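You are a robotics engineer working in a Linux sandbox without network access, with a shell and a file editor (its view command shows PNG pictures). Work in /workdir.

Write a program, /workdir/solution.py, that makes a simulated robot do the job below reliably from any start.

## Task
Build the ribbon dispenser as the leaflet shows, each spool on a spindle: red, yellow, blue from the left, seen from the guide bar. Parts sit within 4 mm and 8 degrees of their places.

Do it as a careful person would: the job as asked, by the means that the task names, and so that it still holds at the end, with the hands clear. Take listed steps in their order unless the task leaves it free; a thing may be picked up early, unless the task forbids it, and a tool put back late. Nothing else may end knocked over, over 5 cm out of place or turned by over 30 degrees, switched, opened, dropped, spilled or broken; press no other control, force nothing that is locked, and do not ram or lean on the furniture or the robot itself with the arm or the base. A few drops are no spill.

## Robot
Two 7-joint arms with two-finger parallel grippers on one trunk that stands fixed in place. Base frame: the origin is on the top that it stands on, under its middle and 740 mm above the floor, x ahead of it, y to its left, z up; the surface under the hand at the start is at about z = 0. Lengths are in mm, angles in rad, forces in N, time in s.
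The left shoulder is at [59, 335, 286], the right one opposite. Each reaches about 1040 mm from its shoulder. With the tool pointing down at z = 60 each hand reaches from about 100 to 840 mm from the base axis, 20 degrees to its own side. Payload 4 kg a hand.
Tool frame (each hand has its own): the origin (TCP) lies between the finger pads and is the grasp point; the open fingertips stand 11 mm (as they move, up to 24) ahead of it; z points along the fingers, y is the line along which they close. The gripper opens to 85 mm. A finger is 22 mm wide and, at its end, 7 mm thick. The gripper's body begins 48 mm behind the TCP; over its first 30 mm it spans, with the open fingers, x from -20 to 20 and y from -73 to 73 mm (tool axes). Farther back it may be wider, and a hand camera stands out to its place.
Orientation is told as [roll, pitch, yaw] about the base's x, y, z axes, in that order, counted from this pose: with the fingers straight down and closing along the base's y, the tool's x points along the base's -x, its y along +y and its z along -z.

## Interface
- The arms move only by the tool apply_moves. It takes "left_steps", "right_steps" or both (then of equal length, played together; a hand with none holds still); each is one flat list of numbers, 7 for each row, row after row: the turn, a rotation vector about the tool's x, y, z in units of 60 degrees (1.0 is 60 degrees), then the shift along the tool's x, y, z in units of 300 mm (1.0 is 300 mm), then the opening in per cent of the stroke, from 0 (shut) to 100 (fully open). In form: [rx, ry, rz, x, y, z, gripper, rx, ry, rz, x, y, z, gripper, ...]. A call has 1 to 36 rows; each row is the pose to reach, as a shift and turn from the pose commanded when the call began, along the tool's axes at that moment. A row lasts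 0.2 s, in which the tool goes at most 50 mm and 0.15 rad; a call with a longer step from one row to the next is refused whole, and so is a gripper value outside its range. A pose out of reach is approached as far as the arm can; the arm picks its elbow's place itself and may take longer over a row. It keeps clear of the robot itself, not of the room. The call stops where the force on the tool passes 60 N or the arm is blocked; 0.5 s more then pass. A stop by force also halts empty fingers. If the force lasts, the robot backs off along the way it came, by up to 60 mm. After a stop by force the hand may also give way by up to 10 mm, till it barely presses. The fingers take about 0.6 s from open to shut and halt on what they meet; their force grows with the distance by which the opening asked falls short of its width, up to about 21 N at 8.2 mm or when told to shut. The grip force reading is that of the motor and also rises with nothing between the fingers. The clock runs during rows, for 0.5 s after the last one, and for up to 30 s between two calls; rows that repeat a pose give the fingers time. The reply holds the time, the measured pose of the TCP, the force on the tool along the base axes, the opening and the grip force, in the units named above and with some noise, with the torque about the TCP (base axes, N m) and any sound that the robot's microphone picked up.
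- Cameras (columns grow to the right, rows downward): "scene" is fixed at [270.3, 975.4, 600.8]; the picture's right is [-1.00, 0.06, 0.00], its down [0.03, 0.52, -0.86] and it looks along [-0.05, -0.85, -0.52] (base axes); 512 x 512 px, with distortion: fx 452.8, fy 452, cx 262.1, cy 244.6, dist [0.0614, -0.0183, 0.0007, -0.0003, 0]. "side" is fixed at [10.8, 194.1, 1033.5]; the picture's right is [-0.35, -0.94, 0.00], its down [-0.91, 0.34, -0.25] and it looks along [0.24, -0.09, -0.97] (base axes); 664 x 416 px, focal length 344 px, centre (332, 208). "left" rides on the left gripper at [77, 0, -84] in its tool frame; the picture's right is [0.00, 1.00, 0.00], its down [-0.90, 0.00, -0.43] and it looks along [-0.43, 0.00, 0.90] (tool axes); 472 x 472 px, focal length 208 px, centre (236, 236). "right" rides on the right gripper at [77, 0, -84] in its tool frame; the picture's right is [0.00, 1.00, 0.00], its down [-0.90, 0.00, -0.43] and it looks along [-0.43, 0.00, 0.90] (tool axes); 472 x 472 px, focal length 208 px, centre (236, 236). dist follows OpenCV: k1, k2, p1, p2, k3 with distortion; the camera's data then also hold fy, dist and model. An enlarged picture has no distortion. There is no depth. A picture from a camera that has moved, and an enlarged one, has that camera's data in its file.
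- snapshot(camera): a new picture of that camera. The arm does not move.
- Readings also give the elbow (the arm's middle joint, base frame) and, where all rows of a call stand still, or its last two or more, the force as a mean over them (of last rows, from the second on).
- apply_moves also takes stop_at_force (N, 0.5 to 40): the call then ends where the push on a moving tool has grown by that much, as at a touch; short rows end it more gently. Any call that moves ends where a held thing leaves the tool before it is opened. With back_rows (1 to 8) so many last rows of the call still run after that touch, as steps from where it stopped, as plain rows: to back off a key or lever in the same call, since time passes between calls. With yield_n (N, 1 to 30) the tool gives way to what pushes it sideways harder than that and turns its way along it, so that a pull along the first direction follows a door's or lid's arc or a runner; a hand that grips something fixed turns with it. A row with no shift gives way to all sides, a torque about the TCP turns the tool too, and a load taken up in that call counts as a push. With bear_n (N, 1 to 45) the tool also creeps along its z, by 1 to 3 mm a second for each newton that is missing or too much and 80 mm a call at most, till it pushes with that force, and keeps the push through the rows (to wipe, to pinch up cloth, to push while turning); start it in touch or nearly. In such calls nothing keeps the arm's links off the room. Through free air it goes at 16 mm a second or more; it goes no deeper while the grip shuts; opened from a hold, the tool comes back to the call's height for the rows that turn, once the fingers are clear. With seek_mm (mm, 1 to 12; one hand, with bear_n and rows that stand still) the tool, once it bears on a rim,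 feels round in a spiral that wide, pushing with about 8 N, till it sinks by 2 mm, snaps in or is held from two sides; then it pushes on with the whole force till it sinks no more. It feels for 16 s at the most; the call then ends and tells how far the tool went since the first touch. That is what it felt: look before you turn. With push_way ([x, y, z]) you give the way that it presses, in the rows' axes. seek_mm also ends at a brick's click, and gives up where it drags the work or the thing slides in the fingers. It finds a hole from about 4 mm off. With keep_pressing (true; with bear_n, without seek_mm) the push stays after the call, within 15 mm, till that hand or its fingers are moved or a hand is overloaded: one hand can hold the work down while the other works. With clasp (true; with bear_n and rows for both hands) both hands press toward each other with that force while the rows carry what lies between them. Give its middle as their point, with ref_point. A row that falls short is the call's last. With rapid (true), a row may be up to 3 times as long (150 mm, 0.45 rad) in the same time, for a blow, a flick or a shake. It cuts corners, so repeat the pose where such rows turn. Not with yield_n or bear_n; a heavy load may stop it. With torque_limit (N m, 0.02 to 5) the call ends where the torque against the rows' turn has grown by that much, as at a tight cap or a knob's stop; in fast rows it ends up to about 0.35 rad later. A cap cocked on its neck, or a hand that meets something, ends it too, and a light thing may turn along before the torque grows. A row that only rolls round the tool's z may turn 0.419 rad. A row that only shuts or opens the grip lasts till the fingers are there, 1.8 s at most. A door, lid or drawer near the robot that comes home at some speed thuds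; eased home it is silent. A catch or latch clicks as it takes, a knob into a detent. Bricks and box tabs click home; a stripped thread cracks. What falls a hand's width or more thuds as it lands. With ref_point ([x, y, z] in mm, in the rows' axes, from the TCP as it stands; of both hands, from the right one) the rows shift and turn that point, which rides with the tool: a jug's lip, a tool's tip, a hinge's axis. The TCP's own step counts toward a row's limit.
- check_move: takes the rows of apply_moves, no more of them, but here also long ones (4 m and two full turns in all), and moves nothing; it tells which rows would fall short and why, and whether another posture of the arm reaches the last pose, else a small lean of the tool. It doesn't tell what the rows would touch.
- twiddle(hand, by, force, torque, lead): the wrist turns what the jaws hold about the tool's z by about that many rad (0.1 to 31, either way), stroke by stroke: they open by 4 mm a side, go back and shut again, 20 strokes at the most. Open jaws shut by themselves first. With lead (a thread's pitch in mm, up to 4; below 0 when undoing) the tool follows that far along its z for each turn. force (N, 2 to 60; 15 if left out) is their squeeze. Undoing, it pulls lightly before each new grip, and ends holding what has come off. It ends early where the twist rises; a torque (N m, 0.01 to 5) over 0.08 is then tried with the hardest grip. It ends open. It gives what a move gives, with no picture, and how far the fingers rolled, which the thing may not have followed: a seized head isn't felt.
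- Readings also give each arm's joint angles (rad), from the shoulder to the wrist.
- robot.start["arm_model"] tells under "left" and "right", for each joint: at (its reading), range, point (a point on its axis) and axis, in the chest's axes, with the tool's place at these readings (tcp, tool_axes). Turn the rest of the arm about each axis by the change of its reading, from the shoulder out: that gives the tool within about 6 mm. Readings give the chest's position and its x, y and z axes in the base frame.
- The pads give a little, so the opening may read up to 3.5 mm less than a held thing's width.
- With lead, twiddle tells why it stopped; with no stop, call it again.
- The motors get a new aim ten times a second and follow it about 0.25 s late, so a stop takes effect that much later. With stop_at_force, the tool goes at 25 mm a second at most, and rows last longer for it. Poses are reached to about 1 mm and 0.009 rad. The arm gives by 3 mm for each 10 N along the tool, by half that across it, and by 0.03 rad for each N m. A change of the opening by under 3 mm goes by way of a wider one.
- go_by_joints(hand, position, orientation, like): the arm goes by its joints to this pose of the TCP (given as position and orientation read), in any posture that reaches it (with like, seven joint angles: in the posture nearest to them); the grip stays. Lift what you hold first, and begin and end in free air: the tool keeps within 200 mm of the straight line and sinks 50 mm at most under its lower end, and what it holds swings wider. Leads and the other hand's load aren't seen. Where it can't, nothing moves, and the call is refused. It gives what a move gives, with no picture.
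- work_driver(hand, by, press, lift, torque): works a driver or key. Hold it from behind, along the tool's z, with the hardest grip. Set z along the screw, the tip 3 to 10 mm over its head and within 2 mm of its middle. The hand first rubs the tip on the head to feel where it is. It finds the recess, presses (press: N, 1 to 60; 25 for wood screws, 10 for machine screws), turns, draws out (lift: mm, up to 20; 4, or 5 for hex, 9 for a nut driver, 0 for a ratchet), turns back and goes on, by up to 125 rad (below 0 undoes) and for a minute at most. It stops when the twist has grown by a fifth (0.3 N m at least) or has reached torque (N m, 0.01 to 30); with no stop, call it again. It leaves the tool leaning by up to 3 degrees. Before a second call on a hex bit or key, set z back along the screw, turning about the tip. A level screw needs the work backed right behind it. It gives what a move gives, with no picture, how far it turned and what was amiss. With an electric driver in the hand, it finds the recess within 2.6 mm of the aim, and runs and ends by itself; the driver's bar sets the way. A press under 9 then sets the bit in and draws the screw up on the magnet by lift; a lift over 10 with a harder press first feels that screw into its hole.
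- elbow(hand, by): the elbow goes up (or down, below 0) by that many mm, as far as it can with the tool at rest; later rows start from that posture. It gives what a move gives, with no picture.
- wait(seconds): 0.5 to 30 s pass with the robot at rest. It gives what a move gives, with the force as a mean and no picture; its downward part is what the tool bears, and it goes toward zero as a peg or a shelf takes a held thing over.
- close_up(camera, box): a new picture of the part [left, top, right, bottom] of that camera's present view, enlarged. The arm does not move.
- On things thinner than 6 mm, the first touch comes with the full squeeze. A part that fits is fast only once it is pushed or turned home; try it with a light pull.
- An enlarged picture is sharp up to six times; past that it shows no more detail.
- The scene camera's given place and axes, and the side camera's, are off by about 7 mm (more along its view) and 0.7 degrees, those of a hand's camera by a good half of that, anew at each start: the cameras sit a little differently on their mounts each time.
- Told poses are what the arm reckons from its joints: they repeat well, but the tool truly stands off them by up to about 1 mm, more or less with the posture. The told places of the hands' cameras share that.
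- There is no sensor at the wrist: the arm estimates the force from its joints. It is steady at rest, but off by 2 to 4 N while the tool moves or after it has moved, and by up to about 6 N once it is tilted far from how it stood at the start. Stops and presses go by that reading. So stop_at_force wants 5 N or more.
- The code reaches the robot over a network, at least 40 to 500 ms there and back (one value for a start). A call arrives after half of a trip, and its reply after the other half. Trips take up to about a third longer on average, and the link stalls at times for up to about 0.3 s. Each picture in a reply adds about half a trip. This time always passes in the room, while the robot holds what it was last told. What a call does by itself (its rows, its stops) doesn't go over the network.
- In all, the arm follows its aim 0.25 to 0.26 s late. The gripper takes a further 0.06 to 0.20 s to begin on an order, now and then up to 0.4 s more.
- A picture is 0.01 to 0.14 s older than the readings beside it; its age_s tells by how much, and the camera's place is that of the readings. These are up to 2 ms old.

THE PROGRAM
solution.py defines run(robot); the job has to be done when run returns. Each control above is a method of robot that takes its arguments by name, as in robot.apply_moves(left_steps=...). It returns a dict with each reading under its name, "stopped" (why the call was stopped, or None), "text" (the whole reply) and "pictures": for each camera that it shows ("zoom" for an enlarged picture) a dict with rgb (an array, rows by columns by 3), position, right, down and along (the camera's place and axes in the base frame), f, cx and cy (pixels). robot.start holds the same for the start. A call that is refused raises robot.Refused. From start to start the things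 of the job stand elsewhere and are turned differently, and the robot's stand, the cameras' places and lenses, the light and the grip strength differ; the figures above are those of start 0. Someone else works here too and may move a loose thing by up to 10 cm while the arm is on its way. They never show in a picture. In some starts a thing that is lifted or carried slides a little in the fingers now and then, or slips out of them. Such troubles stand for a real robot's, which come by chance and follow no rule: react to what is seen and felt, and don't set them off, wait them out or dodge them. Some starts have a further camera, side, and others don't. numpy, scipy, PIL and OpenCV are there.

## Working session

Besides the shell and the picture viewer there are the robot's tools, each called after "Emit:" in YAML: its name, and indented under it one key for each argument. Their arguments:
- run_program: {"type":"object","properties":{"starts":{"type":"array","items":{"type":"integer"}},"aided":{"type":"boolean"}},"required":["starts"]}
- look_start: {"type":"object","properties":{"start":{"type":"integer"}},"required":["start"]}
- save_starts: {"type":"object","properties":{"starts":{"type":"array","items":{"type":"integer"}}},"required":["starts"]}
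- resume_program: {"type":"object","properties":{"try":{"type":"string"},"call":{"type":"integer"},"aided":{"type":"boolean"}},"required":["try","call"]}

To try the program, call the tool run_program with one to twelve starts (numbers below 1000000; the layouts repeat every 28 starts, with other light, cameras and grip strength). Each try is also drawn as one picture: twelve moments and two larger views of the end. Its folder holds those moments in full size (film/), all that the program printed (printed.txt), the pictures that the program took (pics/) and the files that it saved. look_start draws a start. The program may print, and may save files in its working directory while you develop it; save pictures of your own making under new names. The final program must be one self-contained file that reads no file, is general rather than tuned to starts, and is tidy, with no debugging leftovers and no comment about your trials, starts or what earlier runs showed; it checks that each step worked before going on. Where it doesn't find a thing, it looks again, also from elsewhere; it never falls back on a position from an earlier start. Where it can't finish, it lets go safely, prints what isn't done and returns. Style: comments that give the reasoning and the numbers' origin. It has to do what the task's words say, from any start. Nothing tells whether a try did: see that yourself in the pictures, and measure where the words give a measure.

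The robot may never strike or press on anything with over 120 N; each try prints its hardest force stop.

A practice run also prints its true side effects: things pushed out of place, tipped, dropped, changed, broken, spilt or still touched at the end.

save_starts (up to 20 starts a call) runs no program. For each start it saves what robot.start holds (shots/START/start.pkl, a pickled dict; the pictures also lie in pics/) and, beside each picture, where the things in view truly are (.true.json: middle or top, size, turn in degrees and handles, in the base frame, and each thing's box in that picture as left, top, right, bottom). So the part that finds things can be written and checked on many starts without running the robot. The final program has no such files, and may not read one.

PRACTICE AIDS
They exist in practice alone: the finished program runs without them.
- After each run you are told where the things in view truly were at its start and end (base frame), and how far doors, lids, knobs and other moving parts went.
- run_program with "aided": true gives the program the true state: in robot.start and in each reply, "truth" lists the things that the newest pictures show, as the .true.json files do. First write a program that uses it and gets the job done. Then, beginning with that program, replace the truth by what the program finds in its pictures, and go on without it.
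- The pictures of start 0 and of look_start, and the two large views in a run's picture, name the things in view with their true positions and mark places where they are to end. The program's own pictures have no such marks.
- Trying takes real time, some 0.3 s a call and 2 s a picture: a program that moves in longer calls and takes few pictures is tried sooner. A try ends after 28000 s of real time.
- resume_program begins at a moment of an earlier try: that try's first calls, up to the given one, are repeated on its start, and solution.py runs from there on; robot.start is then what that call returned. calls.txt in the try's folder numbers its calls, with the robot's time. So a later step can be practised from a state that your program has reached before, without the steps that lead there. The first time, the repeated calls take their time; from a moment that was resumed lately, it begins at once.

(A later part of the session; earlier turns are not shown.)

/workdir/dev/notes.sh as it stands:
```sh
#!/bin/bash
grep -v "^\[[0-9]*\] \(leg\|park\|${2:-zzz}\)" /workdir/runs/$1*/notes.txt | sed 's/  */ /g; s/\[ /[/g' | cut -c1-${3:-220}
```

Emit:
run_program:
  starts: [13,63,92,29,3,11]

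```text
start 13: the program ran to its end; ended at 617 s after 338 calls; force stops 0; side effects: none; picture: runs/015_start13/film.png
truly, at the start (base frame, mm): dispenser base middle [263.0, 144.0, 11.0], turned 92.0 degrees; dispenser cheek middle [297.0, -14.0, 37.0], turned -80.0 degrees; dispenser cheek middle [245.0, -87.0, 37.0], turned 100.0 degrees; dispenser cheek middle [148.0, -156.0, 37.0], turned -106.0 degrees; dispenser cheek middle [375.0, -149.0, 37.0], turned -71.0 degrees; spool spindle middle [445.0, -85.0, 20.0], turned -148.0 degrees; red ribbon spool middle [347.0, 388.0, 38.0], turned -159.0 degrees; spool spindle middle [482.0, -62.0, 20.0], turned 33.0 degrees; yellow ribbon spool middle [429.0, 420.0, 38.0], turned -159.0 degrees; spool spindle middle [521.0, -37.0, 20.0], turned -147.0 degrees; blue ribbon spool middle [265.0, 356.0, 38.0], turned -159.0 degrees; guide bar middle [402.0, 97.0, 10.0], turned 72.0 degrees; spindle rest middle [483.0, -62.0, 10.0], turned -58.0 degrees; spool rest middle [345.0, 387.0, 8.0], turned -69.0 degrees; leaflet middle [604.0, 218.0, 133.0], turned -92.0 degrees; ribbon carton middle [660.0, 600.0, 40.0], turned -87.0 degrees
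truly, at the end (base frame, mm): dispenser base middle [263.0, 144.0, 11.0], turned 92.0 degrees; dispenser cheek middle [266.0, 72.0, 47.0], turned 92.0 degrees; dispenser cheek middle [264.0, 119.0, 47.0], turned 92.0 degrees; dispenser cheek middle [262.0, 168.0, 47.0], turned 92.0 degrees; dispenser cheek middle [261.0, 215.0, 47.0], turned 92.0 degrees; spool spindle middle [253.0, 95.0, 68.0], turned 2.0 degrees; red ribbon spool middle [253.0, 95.0, 67.0], turned 2.0 degrees; spool spindle middle [251.0, 142.0, 68.0], turned 2.0 degrees; yellow ribbon spool middle [251.0, 143.0, 67.0], turned 2.0 degrees; spool spindle middle [249.0, 191.0, 68.0], turned -178.0 degrees; blue ribbon spool middle [249.0, 190.0, 67.0], turned -178.0 degrees; guide bar middle [294.0, 145.0, 52.0], turned 92.0 degrees; spool rest middle [345.0, 387.0, 8.0], turned -69.0 degrees; leaflet middle [604.0, 218.0, 133.0], turned -92.0 degrees; spindle rest middle [483.0, -62.0, 10.0], turned -58.0 degrees
Trouble: the cheek has slid in the fingers.
The dispenser is built.
real s 570 cpu 56

start 63: the program ran to its end; ended at 836 s after 398 calls; force stops 0; side effects: none; picture: runs/015_start63/film.png
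truly, at the start (base frame, mm): dispenser base middle [254.0, -6.0, 11.0], turned 56.0 degrees; dispenser cheek middle [128.0, -212.0, 37.0], turned -100.0 degrees; dispenser cheek middle [141.0, -160.0, 37.0], turned 69.0 degrees; dispenser cheek middle [215.0, -289.0, 37.0], turned -110.0 degrees; dispenser cheek middle [367.0, -414.0, 37.0], turned -117.0 degrees; spool spindle middle [337.0, -250.0, 20.0], turned 160.0 degrees; red ribbon spool middle [239.0, 228.0, 38.0], turned -157.0 degrees; spool spindle middle [378.0, -265.0, 20.0], turned -19.0 degrees; yellow ribbon spool middle [320.0, 262.0, 38.0], turned -157.0 degrees; spool spindle middle [422.0, -281.0, 20.0], turned 161.0 degrees; blue ribbon spool middle [158.0, 194.0, 38.0], turned -157.0 degrees; guide bar middle [417.0, -121.0, 10.0], turned -104.0 degrees; leaflet middle [626.0, -14.0, 133.0], turned -93.0 degrees; spindle rest middle [379.0, -265.0, 10.0], turned -110.0 degrees; bow carton middle [660.0, -480.0, 55.0], turned -98.0 degrees; spool rest middle [237.0, 227.0, 8.0], turned -67.0 degrees
truly, at the end (base frame, mm): dispenser base middle [254.0, -8.0, 11.0], turned 56.0 degrees; dispenser cheek middle [241.0, -27.0, 47.0], turned 56.0 degrees; dispenser cheek middle [268.0, 12.0, 47.0], turned 56.0 degrees; dispenser cheek middle [214.0, -67.0, 47.0], turned 56.0 degrees; dispenser cheek middle [295.0, 52.0, 47.0], turned 56.0 degrees; spool spindle middle [271.0, 38.0, 68.0], turned -34.0 degrees; red ribbon spool middle [217.0, -41.0, 67.0], turned -35.0 degrees; spool spindle middle [244.0, -1.0, 68.0], turned -34.0 degrees; yellow ribbon spool middle [244.0, -2.0, 67.0], turned -34.0 degrees; spool spindle middle [217.0, -41.0, 68.0], turned 146.0 degrees; blue ribbon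 spool middle [271.0, 38.0, 67.0], turned -34.0 degrees; guide bar middle [280.0, -25.0, 52.0], turned -124.0 degrees; spool rest middle [237.0, 227.0, 8.0], turned -67.0 degrees; spindle rest middle [377.0, -265.0, 10.0], turned -110.0 degrees; leaflet middle [626.0, -14.0, 133.0], turned -93.0 degrees
Trouble: the cheek has slid in the fingers.
Trouble: the cheek does not go into its place.
Trouble: the cheek has slid in the fingers.
Trouble: the cheek does not go into its place.
Trouble: the cheek has slid in the fingers.
Trouble: the cheek has slid in the fingers.
Trouble: the cheek has slid in the fingers.
Trouble: the yellow spool is not where it should be.
The dispenser is built.
real s 708 cpu 64

start 92: the program ran to its end; ended at 727 s after 260 calls; force stops 0; side effects: none; picture: runs/015_start92/film.png
truly, at the start (base frame, mm): dispenser base middle [333.0, 64.0, 11.0], turned 111.0 degrees; dispenser cheek middle [189.0, 135.0, 37.0], turned 163.0 degrees; dispenser cheek middle [104.0, 150.0, 37.0], turned 21.0 degrees; dispenser cheek middle [193.0, 28.0, 37.0], turned -143.0 degrees; dispenser cheek middle [34.0, 179.0, 37.0], turned 161.0 degrees; spool spindle middle [171.0, -95.0, 20.0], turned 70.0 degrees; red ribbon spool middle [607.0, 32.0, 38.0], turned 120.0 degrees; spool spindle middle [156.0, -136.0, 20.0], turned -109.0 degrees; yellow ribbon spool middle [651.0, -44.0, 38.0], turned 120.0 degrees; spool spindle middle [140.0, -180.0, 20.0], turned 71.0 degrees; blue ribbon spool middle [564.0, 109.0, 38.0], turned 120.0 degrees; guide bar middle [325.0, -134.0, 10.0], turned 166.0 degrees; leaflet middle [460.0, -316.0, 133.0], turned 175.0 degrees; spool rest middle [606.0, 34.0, 8.0], turned -150.0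 degrees; ribbon carton middle [800.0, -360.0, 40.0], turned -177.0 degrees
truly, at the end (base frame, mm): dispenser base middle [335.0, 65.0, 11.0], turned 112.0 degrees; dispenser cheek middle [344.0, 42.0, 47.0], turned 112.0 degrees; dispenser cheek middle [326.0, 87.0, 47.0], turned 112.0 degrees; dispenser cheek middle [362.0, -2.0, 47.0], turned 112.0 degrees; dispenser cheek middle [309.0, 132.0, 47.0], turned 112.0 degrees; spool spindle middle [625.0, 4.0, 39.0], turned 120.0 degrees; red ribbon spool middle [625.0, 4.0, 40.0], turned 121.0 degrees; spool spindle middle [156.0, -137.0, 20.0], turned -110.0 degrees; yellow ribbon spool middle [651.0, -45.0, 38.0], turned 121.0 degrees; spool spindle middle [140.0, -180.0, 20.0], turned 70.0 degrees; blue ribbon spool middle [564.0, 109.0, 38.0], turned 120.0 degrees; guide bar middle [325.0, -134.0, 10.0], turned 166.0 degrees; leaflet middle [460.0, -316.0, 133.0], turned 175.0 degrees; spindle rest middle [155.0, -138.0, 10.0], turned 160.0 degrees
Trouble: the cheek has slid in the fingers.
Trouble: the right arm on its way: the red spool has left the fingers.
Not finished, as the red spool is nowhere to be seen; not in place: the red spool, the yellow spool, the blue spool, the bar.
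real s 698 cpu 166

start 29: the program ran to its end; ended at 608 s after 338 calls; force stops 0; side effects: none; picture: runs/015_start29/film.png
truly, at the start (base frame, mm): dispenser base middle [256.0, 277.0, 11.0], turned 116.0 degrees; dispenser cheek middle [124.0, 48.0, 37.0], turned -96.0 degrees; dispenser cheek middle [96.0, -51.0, 37.0], turned 66.0 degrees; dispenser cheek middle [248.0, -74.0, 37.0], turned -88.0 degrees; dispenser cheek middle [138.0, -119.0, 37.0], turned -111.0 degrees; spool spindle middle [345.0, -62.0, 20.0], turned -165.0 degrees; red ribbon spool middle [304.0, 474.0, 38.0], turned -175.0 degrees; spool spindle middle [387.0, -50.0, 20.0], turned 16.0 degrees; yellow ribbon spool middle [392.0, 482.0, 38.0], turned -175.0 degrees; spool spindle middle [432.0, -39.0, 20.0], turned -164.0 degrees; blue ribbon spool middle [216.0, 467.0, 38.0], turned -175.0 degrees; guide bar middle [424.0, 282.0, 10.0], turned -92.0 degrees; ribbon carton middle [610.0, 650.0, 40.0], turned -87.0 degrees; spool rest middle [302.0, 474.0, 8.0], turned -85.0 degrees; spindle rest middle [388.0, -50.0, 10.0], turned -75.0 degrees; leaflet middle [578.0, 255.0, 133.0], turned -91.0 degrees
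truly, at the end (base frame, mm): dispenser base middle [256.0, 277.0, 11.0], turned 116.0 degrees; dispenser cheek middle [224.0, 342.0, 47.0], turned 116.0 degrees; dispenser cheek middle [266.0, 255.0, 47.0], turned 116.0 degrees; dispenser cheek middle [245.0, 298.0, 47.0], turned 116.0 degrees; dispenser cheek middle [288.0, 212.0, 47.0], turned 116.0 degrees; spool spindle middle [223.0, 314.0, 68.0], turned -154.0 degrees; red ribbon spool middle [266.0, 228.0, 67.0], turned -154.0 degrees; spool spindle middle [245.0, 271.0, 68.0], turned -154.0 degrees; yellow ribbon spool middle [245.0, 270.0, 67.0], turned -154.0 degrees; spool spindle middle [266.0, 228.0, 68.0], turned -154.0 degrees; blue ribbon spool middle [223.0, 315.0, 67.0], turned -154.0 degrees; guide bar middle [284.0, 290.0, 52.0], turned 116.0 degrees; spool rest middle [302.0, 474.0, 8.0], turned -85.0 degrees; leaflet middle [578.0, 255.0, 133.0], turned -91.0 degrees; spindle rest middle [388.0, -50.0, 10.0], turned -75.0 degrees
The dispenser is built.
real s 598 cpu 73

start 3: the program ran to its end; ended at 589 s after 326 calls; force stops 0; side effects: none; picture: runs/015_start3/film.png
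truly, at the start (base frame, mm): dispenser base middle [316.0, 54.0, 11.0], turned 166.0 degrees; dispenser cheek middle [172.0, 15.0, 37.0], turned -162.0 degrees; dispenser cheek middle [101.0, 147.0, 37.0], turned -36.0 degrees; dispenser cheek middle [90.0, 38.0, 37.0], turned 155.0 degrees; dispenser cheek middle [27.0, 152.0, 37.0], turned 174.0 degrees; spool spindle middle [170.0, -71.0, 20.0], turned 109.0 degrees; red ribbon spool middle [553.0, 61.0, 38.0], turned 116.0 degrees; spool spindle middle [185.0, -113.0, 20.0], turned -70.0 degrees; yellow ribbon spool middle [591.0, -18.0, 38.0], turned 116.0 degrees; spool spindle middle [200.0, -156.0, 20.0], turned 110.0 degrees; blue ribbon spool middle [514.0, 140.0, 38.0], turned 116.0 degrees; guide bar middle [343.0, -142.0, 10.0], turned -27.0 degrees; leaflet middle [450.0, -334.0, 133.0], turned -177.0 degrees; spool rest middle [552.0, 63.0, 8.0], turned -154.0 degrees; spindle rest middle [185.0, -113.0, 10.0], turned -161.0 degrees
truly, at the end (base frame, mm): dispenser base middle [316.0, 54.0, 11.0], turned 166.0 degrees; dispenser cheek middle [386.0, 37.0, 47.0], turned 166.0 degrees; dispenser cheek middle [293.0, 60.0, 47.0], turned 166.0 degrees; dispenser cheek middle [246.0, 71.0, 47.0], turned 166.0 degrees; dispenser cheek middle [339.0, 48.0, 47.0], turned 166.0 degrees; spool spindle middle [360.0, 31.0, 68.0], turned -103.0 degrees; red ribbon spool middle [361.0, 31.0, 67.0], turned -103.0 degrees; spool spindle middle [313.0, 42.0, 68.0], turned 76.0 degrees; yellow ribbon spool middle [312.0, 42.0, 67.0], turned 76.0 degrees; spool spindle middle [267.0, 54.0, 68.0], turned 76.0 degrees; blue ribbon spool middle [268.0, 54.0, 67.0], turned -104.0 degrees; guide bar middle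 [323.0, 84.0, 52.0], turned 166.0 degrees; spindle rest middle [186.0, -115.0, 10.0], turned -161.0 degrees; spool rest middle [552.0, 62.0, 8.0], turned -154.0 degrees; leaflet middle [450.0, -334.0, 133.0], turned -177.0 degrees
The dispenser is built.
real s 587 cpu 74

start 11: the program ran to its end; ended at 816 s after 378 calls; force stops 0; side effects: none; picture: runs/015_start11/film.png
truly, at the start (base frame, mm): dispenser base middle [245.0, 229.0, 11.0], turned 177.0 degrees; dispenser cheek middle [126.0, 47.0, 37.0], turned -98.0 degrees; dispenser cheek middle [235.0, -32.0, 37.0], turned 106.0 degrees; dispenser cheek middle [122.0, -116.0, 37.0], turned -124.0 degrees; dispenser cheek middle [260.0, -130.0, 37.0], turned -103.0 degrees; spool spindle middle [341.0, -81.0, 20.0], turned -175.0 degrees; red ribbon spool middle [256.0, 389.0, 38.0], turned 178.0 degrees; spool spindle middle [384.0, -76.0, 20.0], turned 7.0 degrees; yellow ribbon spool middle [344.0, 386.0, 38.0], turned 178.0 degrees; spool spindle middle [430.0, -72.0, 20.0], turned -174.0 degrees; blue ribbon spool middle [168.0, 392.0, 38.0], turned 178.0 degrees; guide bar middle [436.0, 144.0, 10.0], turned 77.0 degrees; spindle rest middle [385.0, -76.0, 10.0], turned -84.0 degrees; ribbon carton middle [660.0, 600.0, 40.0], turned -87.0 degrees; spool rest middle [254.0, 389.0, 8.0], turned -92.0 degrees; leaflet middle [618.0, 236.0, 133.0], turned -95.0 degrees
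truly, at the end (base frame, mm): dispenser base middle [244.0, 231.0, 11.0], turned 178.0 degrees; dispenser cheek middle [268.0, 231.0, 47.0], turned 178.0 degrees; dispenser cheek middle [172.0, 233.0, 47.0], turned 178.0 degrees; dispenser cheek middle [317.0, 229.0, 47.0], turned 178.0 degrees; dispenser cheek middle [220.0, 232.0, 47.0], turned 178.0 degrees; spool spindle middle [195.0, 221.0, 68.0], turned 88.0 degrees; red ribbon spool middle [291.0, 218.0, 67.0], turned -92.0 degrees; spool spindle middle [244.0, 219.0, 68.0], turned 89.0 degrees; yellow ribbon spool middle [245.0, 219.0, 67.0], turned 89.0 degrees; spool spindle middle [291.0, 218.0, 68.0], turned -92.0 degrees; blue ribbon spool middle [195.0, 221.0, 67.0], turned 88.0 degrees; guide bar middle [353.0, 164.0, 9.0], turned 73.0 degrees; leaflet middle [618.0, 236.0, 133.0], turned -95.0 degrees; spindle rest middle [385.0, -76.0, 10.0], turned -84.0 degrees; spool rest middle [254.0, 389.0, 8.0], turned -92.0 degrees
Trouble: the cheek does not go into its place.
Trouble: the cheek has slid in the fingers.
Trouble: the right arm on its way: the cheek has left the fingers.
Trouble: drawing back: the bar has left the fingers.
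Trouble: drawing back: stopped in row 1 (right hand): the held thing left the tool; the commanded pose is now the measured one.
Not finished, as no hand can bring the bar to its place; not in place: the bar.
real s 756 cpu 113
```

```bash
cd /workdir; echo 63; bash dev/notes.sh 015_start63 'find\|measure\|thread\|stick\|width' 230 | head -90
```

```text
63
[25] calibrate left 8 [0.3 -4.69 11.79] [-0.72 4.49 -4.43] 24.68
[37] calibrate right 9 [-1.49 2.26 0.48] [-8.18 5.83 2.03] 1.99
[37] leaflet [625.37 -12.96 1.95 -92.69] [(0.85, 0.94, 984), (0.85, 0.93, 984), (0.85, 0.93, 983)]
[37] front 2.45
[37] front 2.45
[37] take cheek right 0. 0.06 0.
[49] load free cheek 0.64 0.69 253 [0.05 -0.63 3.22 9.62 4.25 4.65]
[50] load cheek 0.95 171 [-1.04 -0.32 9.21 5. -12.62 0.6 ]
[50] TROUBLE the cheek has slid in the fingers
[54] load free cheek 0.95 0.96 272 [-0.2 -0.09 0.09 1.09 -1.96 1.57]
[54] load cheek 0.95 273 [-0.2 -0.08 0.08 0.97 -2.01 1.54]
[57] load free cheek 0.93 0.93 269 [0.06 -0. -0.06 -0.28 0.41 0.15]
[57] load cheek 0.93 271 [0.04 -0.01 -0.03 -0.03 0.38 0. ]
[60] lower None [0.02 -0.03 0.08] [0.7 -0.5 2. ]
[65] seated cheek 0.98 286 [-0.06 -0.25 0.15 -0.79 1.28 1.45]
[65] take cheek left 0.31 0.13 0.
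[80] load free cheek 0.97 0.96 230 [0.4 -0.1 0.33 1.44 4.47 -3.25]
[80] load cheek 0.97 229 [0.4 -0.14 0.33 1.6 4.45 -2.39]
[83] load free cheek 0.95 0.95 233 [0.18 -0.02 -0.12 0.26 1.3 -0.38]
[83] load cheek 0.95 233 [0.12 -0.02 -0.05 0.08 1.17 -0.11]
[86] lower stopped in row 5 (left hand): the force on the tool changed by as much as was asked; the commanded pose now lies on the row's line, as far along as the tool got [-0.09 -0.14 10.8 ] [0.9 -0.5 -0.1]
[87] seek None [-1.09 1.29 4.53] [0.53 0.27 7.4 ]
[87] TROUBLE the cheek does not go into its place
[93] load free cheek 0.84 0.89 240 [-5.72 0.18 -2.02 -2.2 -119.86 -5.15]
[93] load cheek 0.84 237 [-4.95 0.09 -1.68 -1.32 -107.95 -4.1 ]
[93] TROUBLE the cheek has slid in the fingers
[97] load free cheek 0.87 0.87 232 [-0.63 0.14 -0.65 -1.13 -13.18 -1.48]
[97] load cheek 0.87 233 [-0.64 0.11 -0.63 -0.7 -13.13 -1.22]
[100] load free cheek 0.87 0.86 228 [0.12 -0.09 0.04 0.55 1.42 1.24]
[100] load cheek 0.87 229 [0.11 -0.01 0.04 -0. 1.26 0.1 ]
[103] lower stopped in row 4 (left hand): the force on the tool changed by as much as was asked; the commanded pose now lies on the row's line, as far along as the tool got [-0.4 -0.23 11.96] [0.7 -0.4 1.1]
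[104] seek stopped in row 2 (left hand): it sank and bears again, or is held from two sides; the commanded pose is now the measured one [-0.3 3.79 5.29] [-1.44 1.33 7.81]
[104] TROUBLE the cheek does not go into its place
[110] load free cheek 0.67 0.86 229 [-5.39 -0.15 2.07 1.83 -104.07 4.23]
[110] load cheek 0.86 229 [-5.39 -0.15 2.07 1.83 -104.07 4.23]
[110] TROUBLE the cheek has slid in the fingers
[114] load free cheek 0.88 0.88 229 [-0.14 -0.02 0.34 -0.08 0.06 0.67]
[114] load cheek 0.88 229 [-0.13 -0.02 0.33 0.05 0.08 0.54]
[117] load free cheek 0.83 0.84 230 [-0.04 -0.11 -0.1 2. -0.84 -0.24]
[117] load cheek 0.83 233 [-0.06 0. -0.06 0.03 -0.84 -0.02]
[120] lower None [0.09 0.26 0.81] [0.1 0. 3.3]
[125] seated cheek 0.88 218 [0.23 -0.11 0.1 -5.03 -2.2 0.79]
[125] take cheek left 0.01 0.18 0.
[137] load free cheek 0.62 0.84 301 [0.02 0.1 3.6 1.85 -0.67 1.33]
[137] load cheek 0.84 301 [0.02 0.1 3.6 1.85 -0.67 1.33]
[137] TROUBLE the cheek has slid in the fingers
[141] load free cheek 0.87 0.88 313 [-0.05 0.04 0.06 -0.65 0.23 -1.04]
[141] load cheek 0.87 314 [-0.05 -0.01 0.06 0.15 0.26 -0.43]
[144] load free cheek 0.86 0.88 316 [0.14 0.16 -0.11 -2.44 0.77 -2.27]
[144] load cheek 0.86 314 [0.13 -0. -0.06 0.04 1.22 -0.11]
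[147] lower stopped in row 5 (left hand): the force on the tool changed by as much as was asked; the commanded pose now lies on the row's line, as far along as the tool got [-0.01 -0.66 0.13] [0.8 -0.1 1.1]
[152] seated cheek 0.89 206 [0.07 0.11 0.1 0.09 -1.66 5.67]
[152] take cheek left 1.21 5.89 0.8
[164] load free cheek 0.81 0.94 206 [3.64 0.16 2.56 -2.83 71.38 -3.1 ]
[164] load cheek 0.94 206 [3.64 0.16 2.56 -2.83 71.38 -3.1 ]
[164] TROUBLE the cheek has slid in the fingers
[168] load free cheek 0.93 0.93 212 [-0.12 0.07 -0.07 -0.95 -1.64 -1.04]
[168] load cheek 0.93 211 [-0.11 0.03 -0.07 -0.48 -1.6 -0.46]
[171] load free cheek 0.91 0.9 213 [0.33 0.01 -0.1 -0.02 2.12 0.39]
[171] load cheek 0.91 211 [0.23 0.01 -0.01 -0.04 2.08 0.04]
[174] lower stopped in row 4 (left hand): the force on the tool changed by as much as was asked; the commanded pose now lies on the row's line, as far along as the tool got [0.25 -0.19 11.81] [-0.1 -0.6 0.6]
[175] seek stopped in row 2 (left hand): it sank and bears again, or is held from two sides; the commanded pose is now the measured one [0.05 0.41 0.6 ] [-0.86 0.05 5.59]
[180] seated cheek 0.92 196 [-0.09 0.2 0.13 -1.99 -1.26 -3.14]
[180] take spindle right 0.31 0.08 0.
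[194] load free spindle 0.94 0.93 219 [-0.19 0.02 0.63 0.08 -30.15 -0.95]
[194] load spindle 0.94 220 [-0.18 0.02 0.64 0.06 -29.41 -0.62]
[197] load free spindle 0.87 0.85 213 [-0.21 0.02 0.33 0.14 -12.14 -1.57]
[197] load spindle 0.87 211 [-0.05 -0.01 0.11 0. -3.44 -0.11]
[213] take red spool right 0.01 0.1 0.
[226] load free red spool 0.94 0.94 614 [-0.17 0.24 0.07 0.37 -0.04 -0.99]
[226] load red spool 0.94 614 [-0.17 0.23 0.07 0.36 -0.05 -0.83]
[229] load free red spool 0.94 0.94 618 [0.02 -0.02 -0.02 -0.03 0.21 0.04]
[229] load red spool 0.94 619 [0.01 -0.02 -0.02 -0.02 0.17 -0.01]
[233] lower None [0.38 0.38 -0.05] [1.5 -1.2 -0.8]
[238] seated red spool 0.81 275 [-0.27 0.24 0.06 3.87 -2.62 -1.99]
[238] take spindle right 0. 0.08 0.
[250] load free spindle 0.92 0.93 223 [-0.03 0.38 0.15 0.79 -6.75 -10.53]
[250] load spindle 0.92 223 [-0.01 0.32 0.08 0.57 -7.15 -5.98]
[253] load free spindle 0.92 0.9 202 [-0.18 0.13 0.42 0.4 -6.59 -6.02]
[253] load spindle 0.92 202 [-0.04 0.05 0.11 0.06 -2.83 -0.04]
[269] take yellow spool right 0. 0.01 0.
[282] load free yellow spool 0.95 0.95 586 [-0.01 0.19 -0.36 0.33 2.99 1.32]
[282] load yellow spool 0.95 586 [-0.02 0.19 -0.36 0.32 2.98 1.2 ]
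[285] load free yellow spool 0.96 0.96 586 [0.01 0. -0. -0. 0.24 -0.02]
[285] load yellow spool 0.96 586 [0.01 -0. 0. -0. 0.22 0. ]
[289] lower None [-0.32 0.28 -0.6 ] [2. -0.5 0.7]
[294] seated yellow spool 0.73 342 [-0.27 -0.1 0.03 6.17 -4.14 -0.83]
[294] TROUBLE the yellow spool is not where it should be
[301] review spool rest 0.9 697
[301] review base 0.88 1515
```

```bash
cd /workdir; echo 92; bash dev/notes.sh 015_start92 'find\|measure\|thread\|load free\|width' 300 | tail -32; echo 11; bash dev/notes.sh 015_start11 'find\|measure\|thread\|load free\|stick\|width' 260 | grep -v "spindle\|spool"
```

```text
92
[100] seek None [0.11 -0.37 -0.16] [-0.58 0.18 7.43]
[105] seated cheek 0.89 218 [0.18 0.02 0.06 -4.47 -1.24 2.56]
[105] take cheek right 0.52 0.02 0.
[117] load cheek 0.92 287 [-0.13 0.1 4.04 1.08 -3.26 1.52]
[117] TROUBLE the cheek has slid in the fingers
[121] load cheek 0.87 305 [-0.01 0.01 0.06 0.4 -0.44 -0.52]
[124] load cheek 0.84 305 [0.04 0. -0.02 -0.01 0.39 0.01]
[127] lower None [0.02 0.1 0.19] [0.2 -0.8 3.7]
[132] seated cheek 0.93 206 [-0.08 0.02 0.03 2.13 -0.98 1.17]
[132] take spindle right 0.01 0.1 0.
[144] load spindle 0.91 218 [0.2 -0.2 0.91 -0.41 -24.93 2.47]
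[147] load spindle 0.9 222 [-0.01 -0.03 -0.02 -0.03 -1.31 -0.14]
[161] stick 0.93 116 0.64
[163] take red spool right 0. 0.03 0.
[169] stick 0.95 121 0.74
[174] TROUBLE the right arm on its way: the red spool has left the fingers
[181] review spool rest 0.92 854
[181] review yellow spool 0.88 421
[181] review blue spool 0.92 423
[181] locate red spool [((1.1, 0.84, 351), [627.0, 2.0, 28.0]), ((1.1, 0.83, 372), [625.0, 6.0, 28.0]), ((1.1, 0.82, 352), [627.0, 2.0, 28.0]), ((1.1, 0.81, 372), [625.0, 6.0, 28.0])]
[190] verify red spool 0.53 2100 [625.18 3.9 35.25] [-2.15 1.9 7.14 -38.27 -13.62 15.38]
[199] verify red spool 0.58 2112 [625.17 3.98 36.12] [0.35 -2.49 8.1 70.56 53.96 -39.15]
[208] verify red spool 0.28 2000 [601.82 24.78 149.54] [-5.84 -6.75 -3.78 -84.85 -76.07 -25.91]
[214] locate red spool [((1.13, 0.78, 1892), [626.0, 5.0, 28.0]), ((1.13, 0.78, 1897), [625.0, 6.0, 29.0]), ((1.13, 0.77, 1889), [626.0, 6.0, 28.0]), ((1.13, 0.77, 1673), [629.0, -1.0, 28.0])]
[220] locate red spool [((1.09, 0.77, 2169), [627.0, 3.0, 29.0]), ((1.09, 0.75, 2211), [626.0, 4.0, 29.0]), ((1.09, 0.74, 1927), [629.0, -0.0, 29.0]), ((1.09, 0.73, 2190), [626.0, 6.0, 28.0])]
[227] locate red spool [((1.08, 0.77, 2416), [626.0, 4.0, 29.0]), ((1.08, 0.76, 2461), [626.0, 4.0, 29.0]), ((1.08, 0.75, 2153), [629.0, -0.0, 29.0]), ((1.08, 0.7, 2436), [628.0, 5.0, 29.0])]
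[234] locate red spool [((1.08, 0.77, 2416), [626.0, 4.0, 29.0]), ((1.08, 0.76, 2461), [626.0, 4.0, 29.0]), ((1.08, 0.75, 2153), [629.0, -0.0, 29.0]), ((1.08, 0.7, 2436), [628.0, 5.0, 29.0])]
[241] locate red spool [((1.08, 0.77, 2416), [626.0, 4.0, 29.0]), ((1.08, 0.76, 2461), [626.0, 4.0, 29.0]), ((1.08, 0.75, 2153), [629.0, -0.0, 29.0]), ((1.08, 0.7, 2436), [628.0, 5.0, 29.0])]
[248] locate red spool [((1.06, 0.76, 2593), [626.0, 4.0, 29.0]), ((1.06, 0.75, 2620), [626.0, 4.0, 29.0]), ((1.06, 0.74, 2415), [628.0, 1.0, 28.0]), ((1.06, 0.7, 2587), [628.0, 5.0, 29.0])]
[254] locate red spool [((1.06, 0.75, 2607), [626.0, 4.0, 29.0]), ((1.06, 0.75, 2632), [626.0, 4.0, 29.0]), ((1.06, 0.74, 2423), [628.0, 1.0, 28.0]), ((1.06, 0.7, 2596), [628.0, 5.0, 29.0])]
[261] locate red spool [((1.06, 0.76, 2654), [626.0, 4.0, 29.0]), ((1.06, 0.75, 2677), [626.0, 4.0, 29.0]), ((1.06, 0.74, 2474), [628.0, 1.0, 28.0]), ((1.06, 0.7, 2636), [628.0, 5.0, 29.0])]
[261] END the red spool is nowhere to be seen
11
[25] calibrate left 9 [-2.17 0.8 -1.43] [2.24 4.94 0.42] 79.1
[36] calibrate right 9 [-1.03 0. -1.77] [-3.22 4.81 -8.38] 69.69
[36] leaflet [617.29 235.39 2.15 -94.94] [(0.85, 0.94, 990), (0.85, 0.94, 990), (0.85, 0.94, 990)]
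[36] front 9.61
[36] front 9.43
[36] take cheek right 0. 0.07 0.
[48] load cheek 0.9 323 [-0.08 -0.09 -0.38 -5.43 3.18 3.18]
[51] load cheek 0.92 319 [-0.01 -0.01 0.01 0.02 -0.37 -0.1 ]
[54] lower stopped in row 5 (right hand): the force on the tool changed by as much as was asked; the commanded pose now lies on the row's line, as far along as the tool got [-0.02 -0.64 5.07] [-1. 0.8 0.3]
[55] seek None [0.56 -2.61 4.37] [-1.09 -1.28 8.63]
[55] TROUBLE the cheek does not go into its place
[61] load cheek 0.91 307 [-0.15 -0.01 3.93 3.14 7.06 -10.4 ]
[61] TROUBLE the cheek has slid in the fingers
[65] load cheek 0.88 326 [-0.04 0. 0.01 -0.54 -0.62 -0.25]
[68] load cheek 0.9 328 [0.02 -0.01 -0.01 0.15 0.32 -0.23]
[71] lower None [0.17 -0.28 0.37] [-1.1 -0.5 5.3]
[76] seated cheek 0.91 269 [-0.14 -0.24 0.11 1.92 -1.08 0.77]
[76] take cheek right 0.01 0.17 0.
[88] load cheek 0.9 322 [0.43 -0.2 -0.1 -0.69 5.31 0.28]
[91] load cheek 0.88 321 [-0.03 -0.02 0. -0.11 -0.39 0.1 ]
[94] lower None [-0.22 -0.34 0.5 ] [-0.9 -0.4 4.9]
[99] seated cheek 0.91 207 [0.17 -0.01 0.06 -1.21 -0.7 3.17]
[99] take cheek left 0.31 0.14 0.
[114] load cheek 0.86 315 [0.16 -0.22 -0.22 -2.49 2.61 1.15]
[117] load cheek 0.87 314 [-0. 0. -0. -0.04 -0.21 -0.01]
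[120] lower None [0.48 0.23 0.17] [-1.6 0.5 3. ]
[125] seated cheek 0.95 203 [0.2 -0.11 0.01 -2.95 2.51 0.51]
[125] take cheek right 1.5 0.08 0.
[136] TROUBLE the right arm on its way: the cheek has left the fingers
[143] review base 0.92 1511
[143] review bar 0.97 347
[143] locate cheek [((1.27, 0.93, 329), [205.0, 6.0, 0.0]), ((1.18, 0.71, 225), [223.0, 45.0, 42.0]), ((1.16, 0.59, 327), [203.0, 1.0, -0.0]), ((1.13, 0.6, 228), [223.0, 43.0, 42.0])]
[152] verify cheek 0.87 1443 [205.39 5.5 -0.04] [0.13 -0.41 -0.11 -3.73 0.38 -1.85]
[152] take cheek right 1.2 0.22 0.
[164] load cheek 0.92 257 [0.46 0.08 0.08 -5.97 2.33 -0.78]
[167] load cheek 0.95 259 [0.03 -0.01 -0.09 0.01 -0.07 -0.14]
[170] lower stopped in row 5 (right hand): the force on the tool changed by as much as was asked; the commanded pose now lies on the row's line, as far along as the tool got [0.22 0.17 0.07] [-1.2 0.4 2.2]
[175] seated cheek 0.92 214 [-0.12 0.06 0.05 1.19 -0.25 2.46]
[228] lower None [-0.07 0.37 -0.44] [-1.8 1.1 1.4]
[285] lower None [-0.04 -0.27 -0.42] [-0.9 -0.6 2.5]
[345] lower None [0.14 0.01 -0.26] [-1.5 -0.1 3.3]
[350] take bar right 1.1 0.54 0.5
[361] TROUBLE drawing back: the bar has left the fingers
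[362] TROUBLE drawing back: stopped in row 1 (right hand): the held thing left the tool; the commanded pose is now the measured one
[370] review base 0.91 1022
[370] locate bar [((1.02, 1.0, 322), [352.0, 165.0, 9.0]), ((1.02, 1.0, 322), [352.0, 165.0, 9.0]), ((0.73, 0.62, 354), [358.0, 163.0, 9.0]), ((0.73, 0.62, 354), [358.0, 163.0, 9.0])]
[379] verify bar 0.84 1137 [351.8 164.57 8.35] [-0.19 -0.72 -0.48 31.88 70.52 -1.32]
[379] END no hand can bring the bar to its place
```

```bash
cd /workdir; ls; wc -l src/*.py; ls dev; ls -d */ | head -50
```

```text
__pycache__
dev
pics
runs
shots
solution.py
src
start0
    11 src/05_dev.py
    84 src/10_geom.py
   334 src/20_shapes.py
   217 src/30_view.py
   126 src/35_find.py
   118 src/40_arm.py
   169 src/50_hand.py
   180 src/55_scene.py
   153 src/58_grasp.py
   345 src/60_work.py
   450 src/70_job.py
  2187 total
build.py
env.py
kin.py
lib.py
measure.py
mont.py
notes.sh
recorder.py
shape0.py
sub.py
truth.py
__pycache__/
dev/
pics/
runs/
shots/
src/
start0/
```

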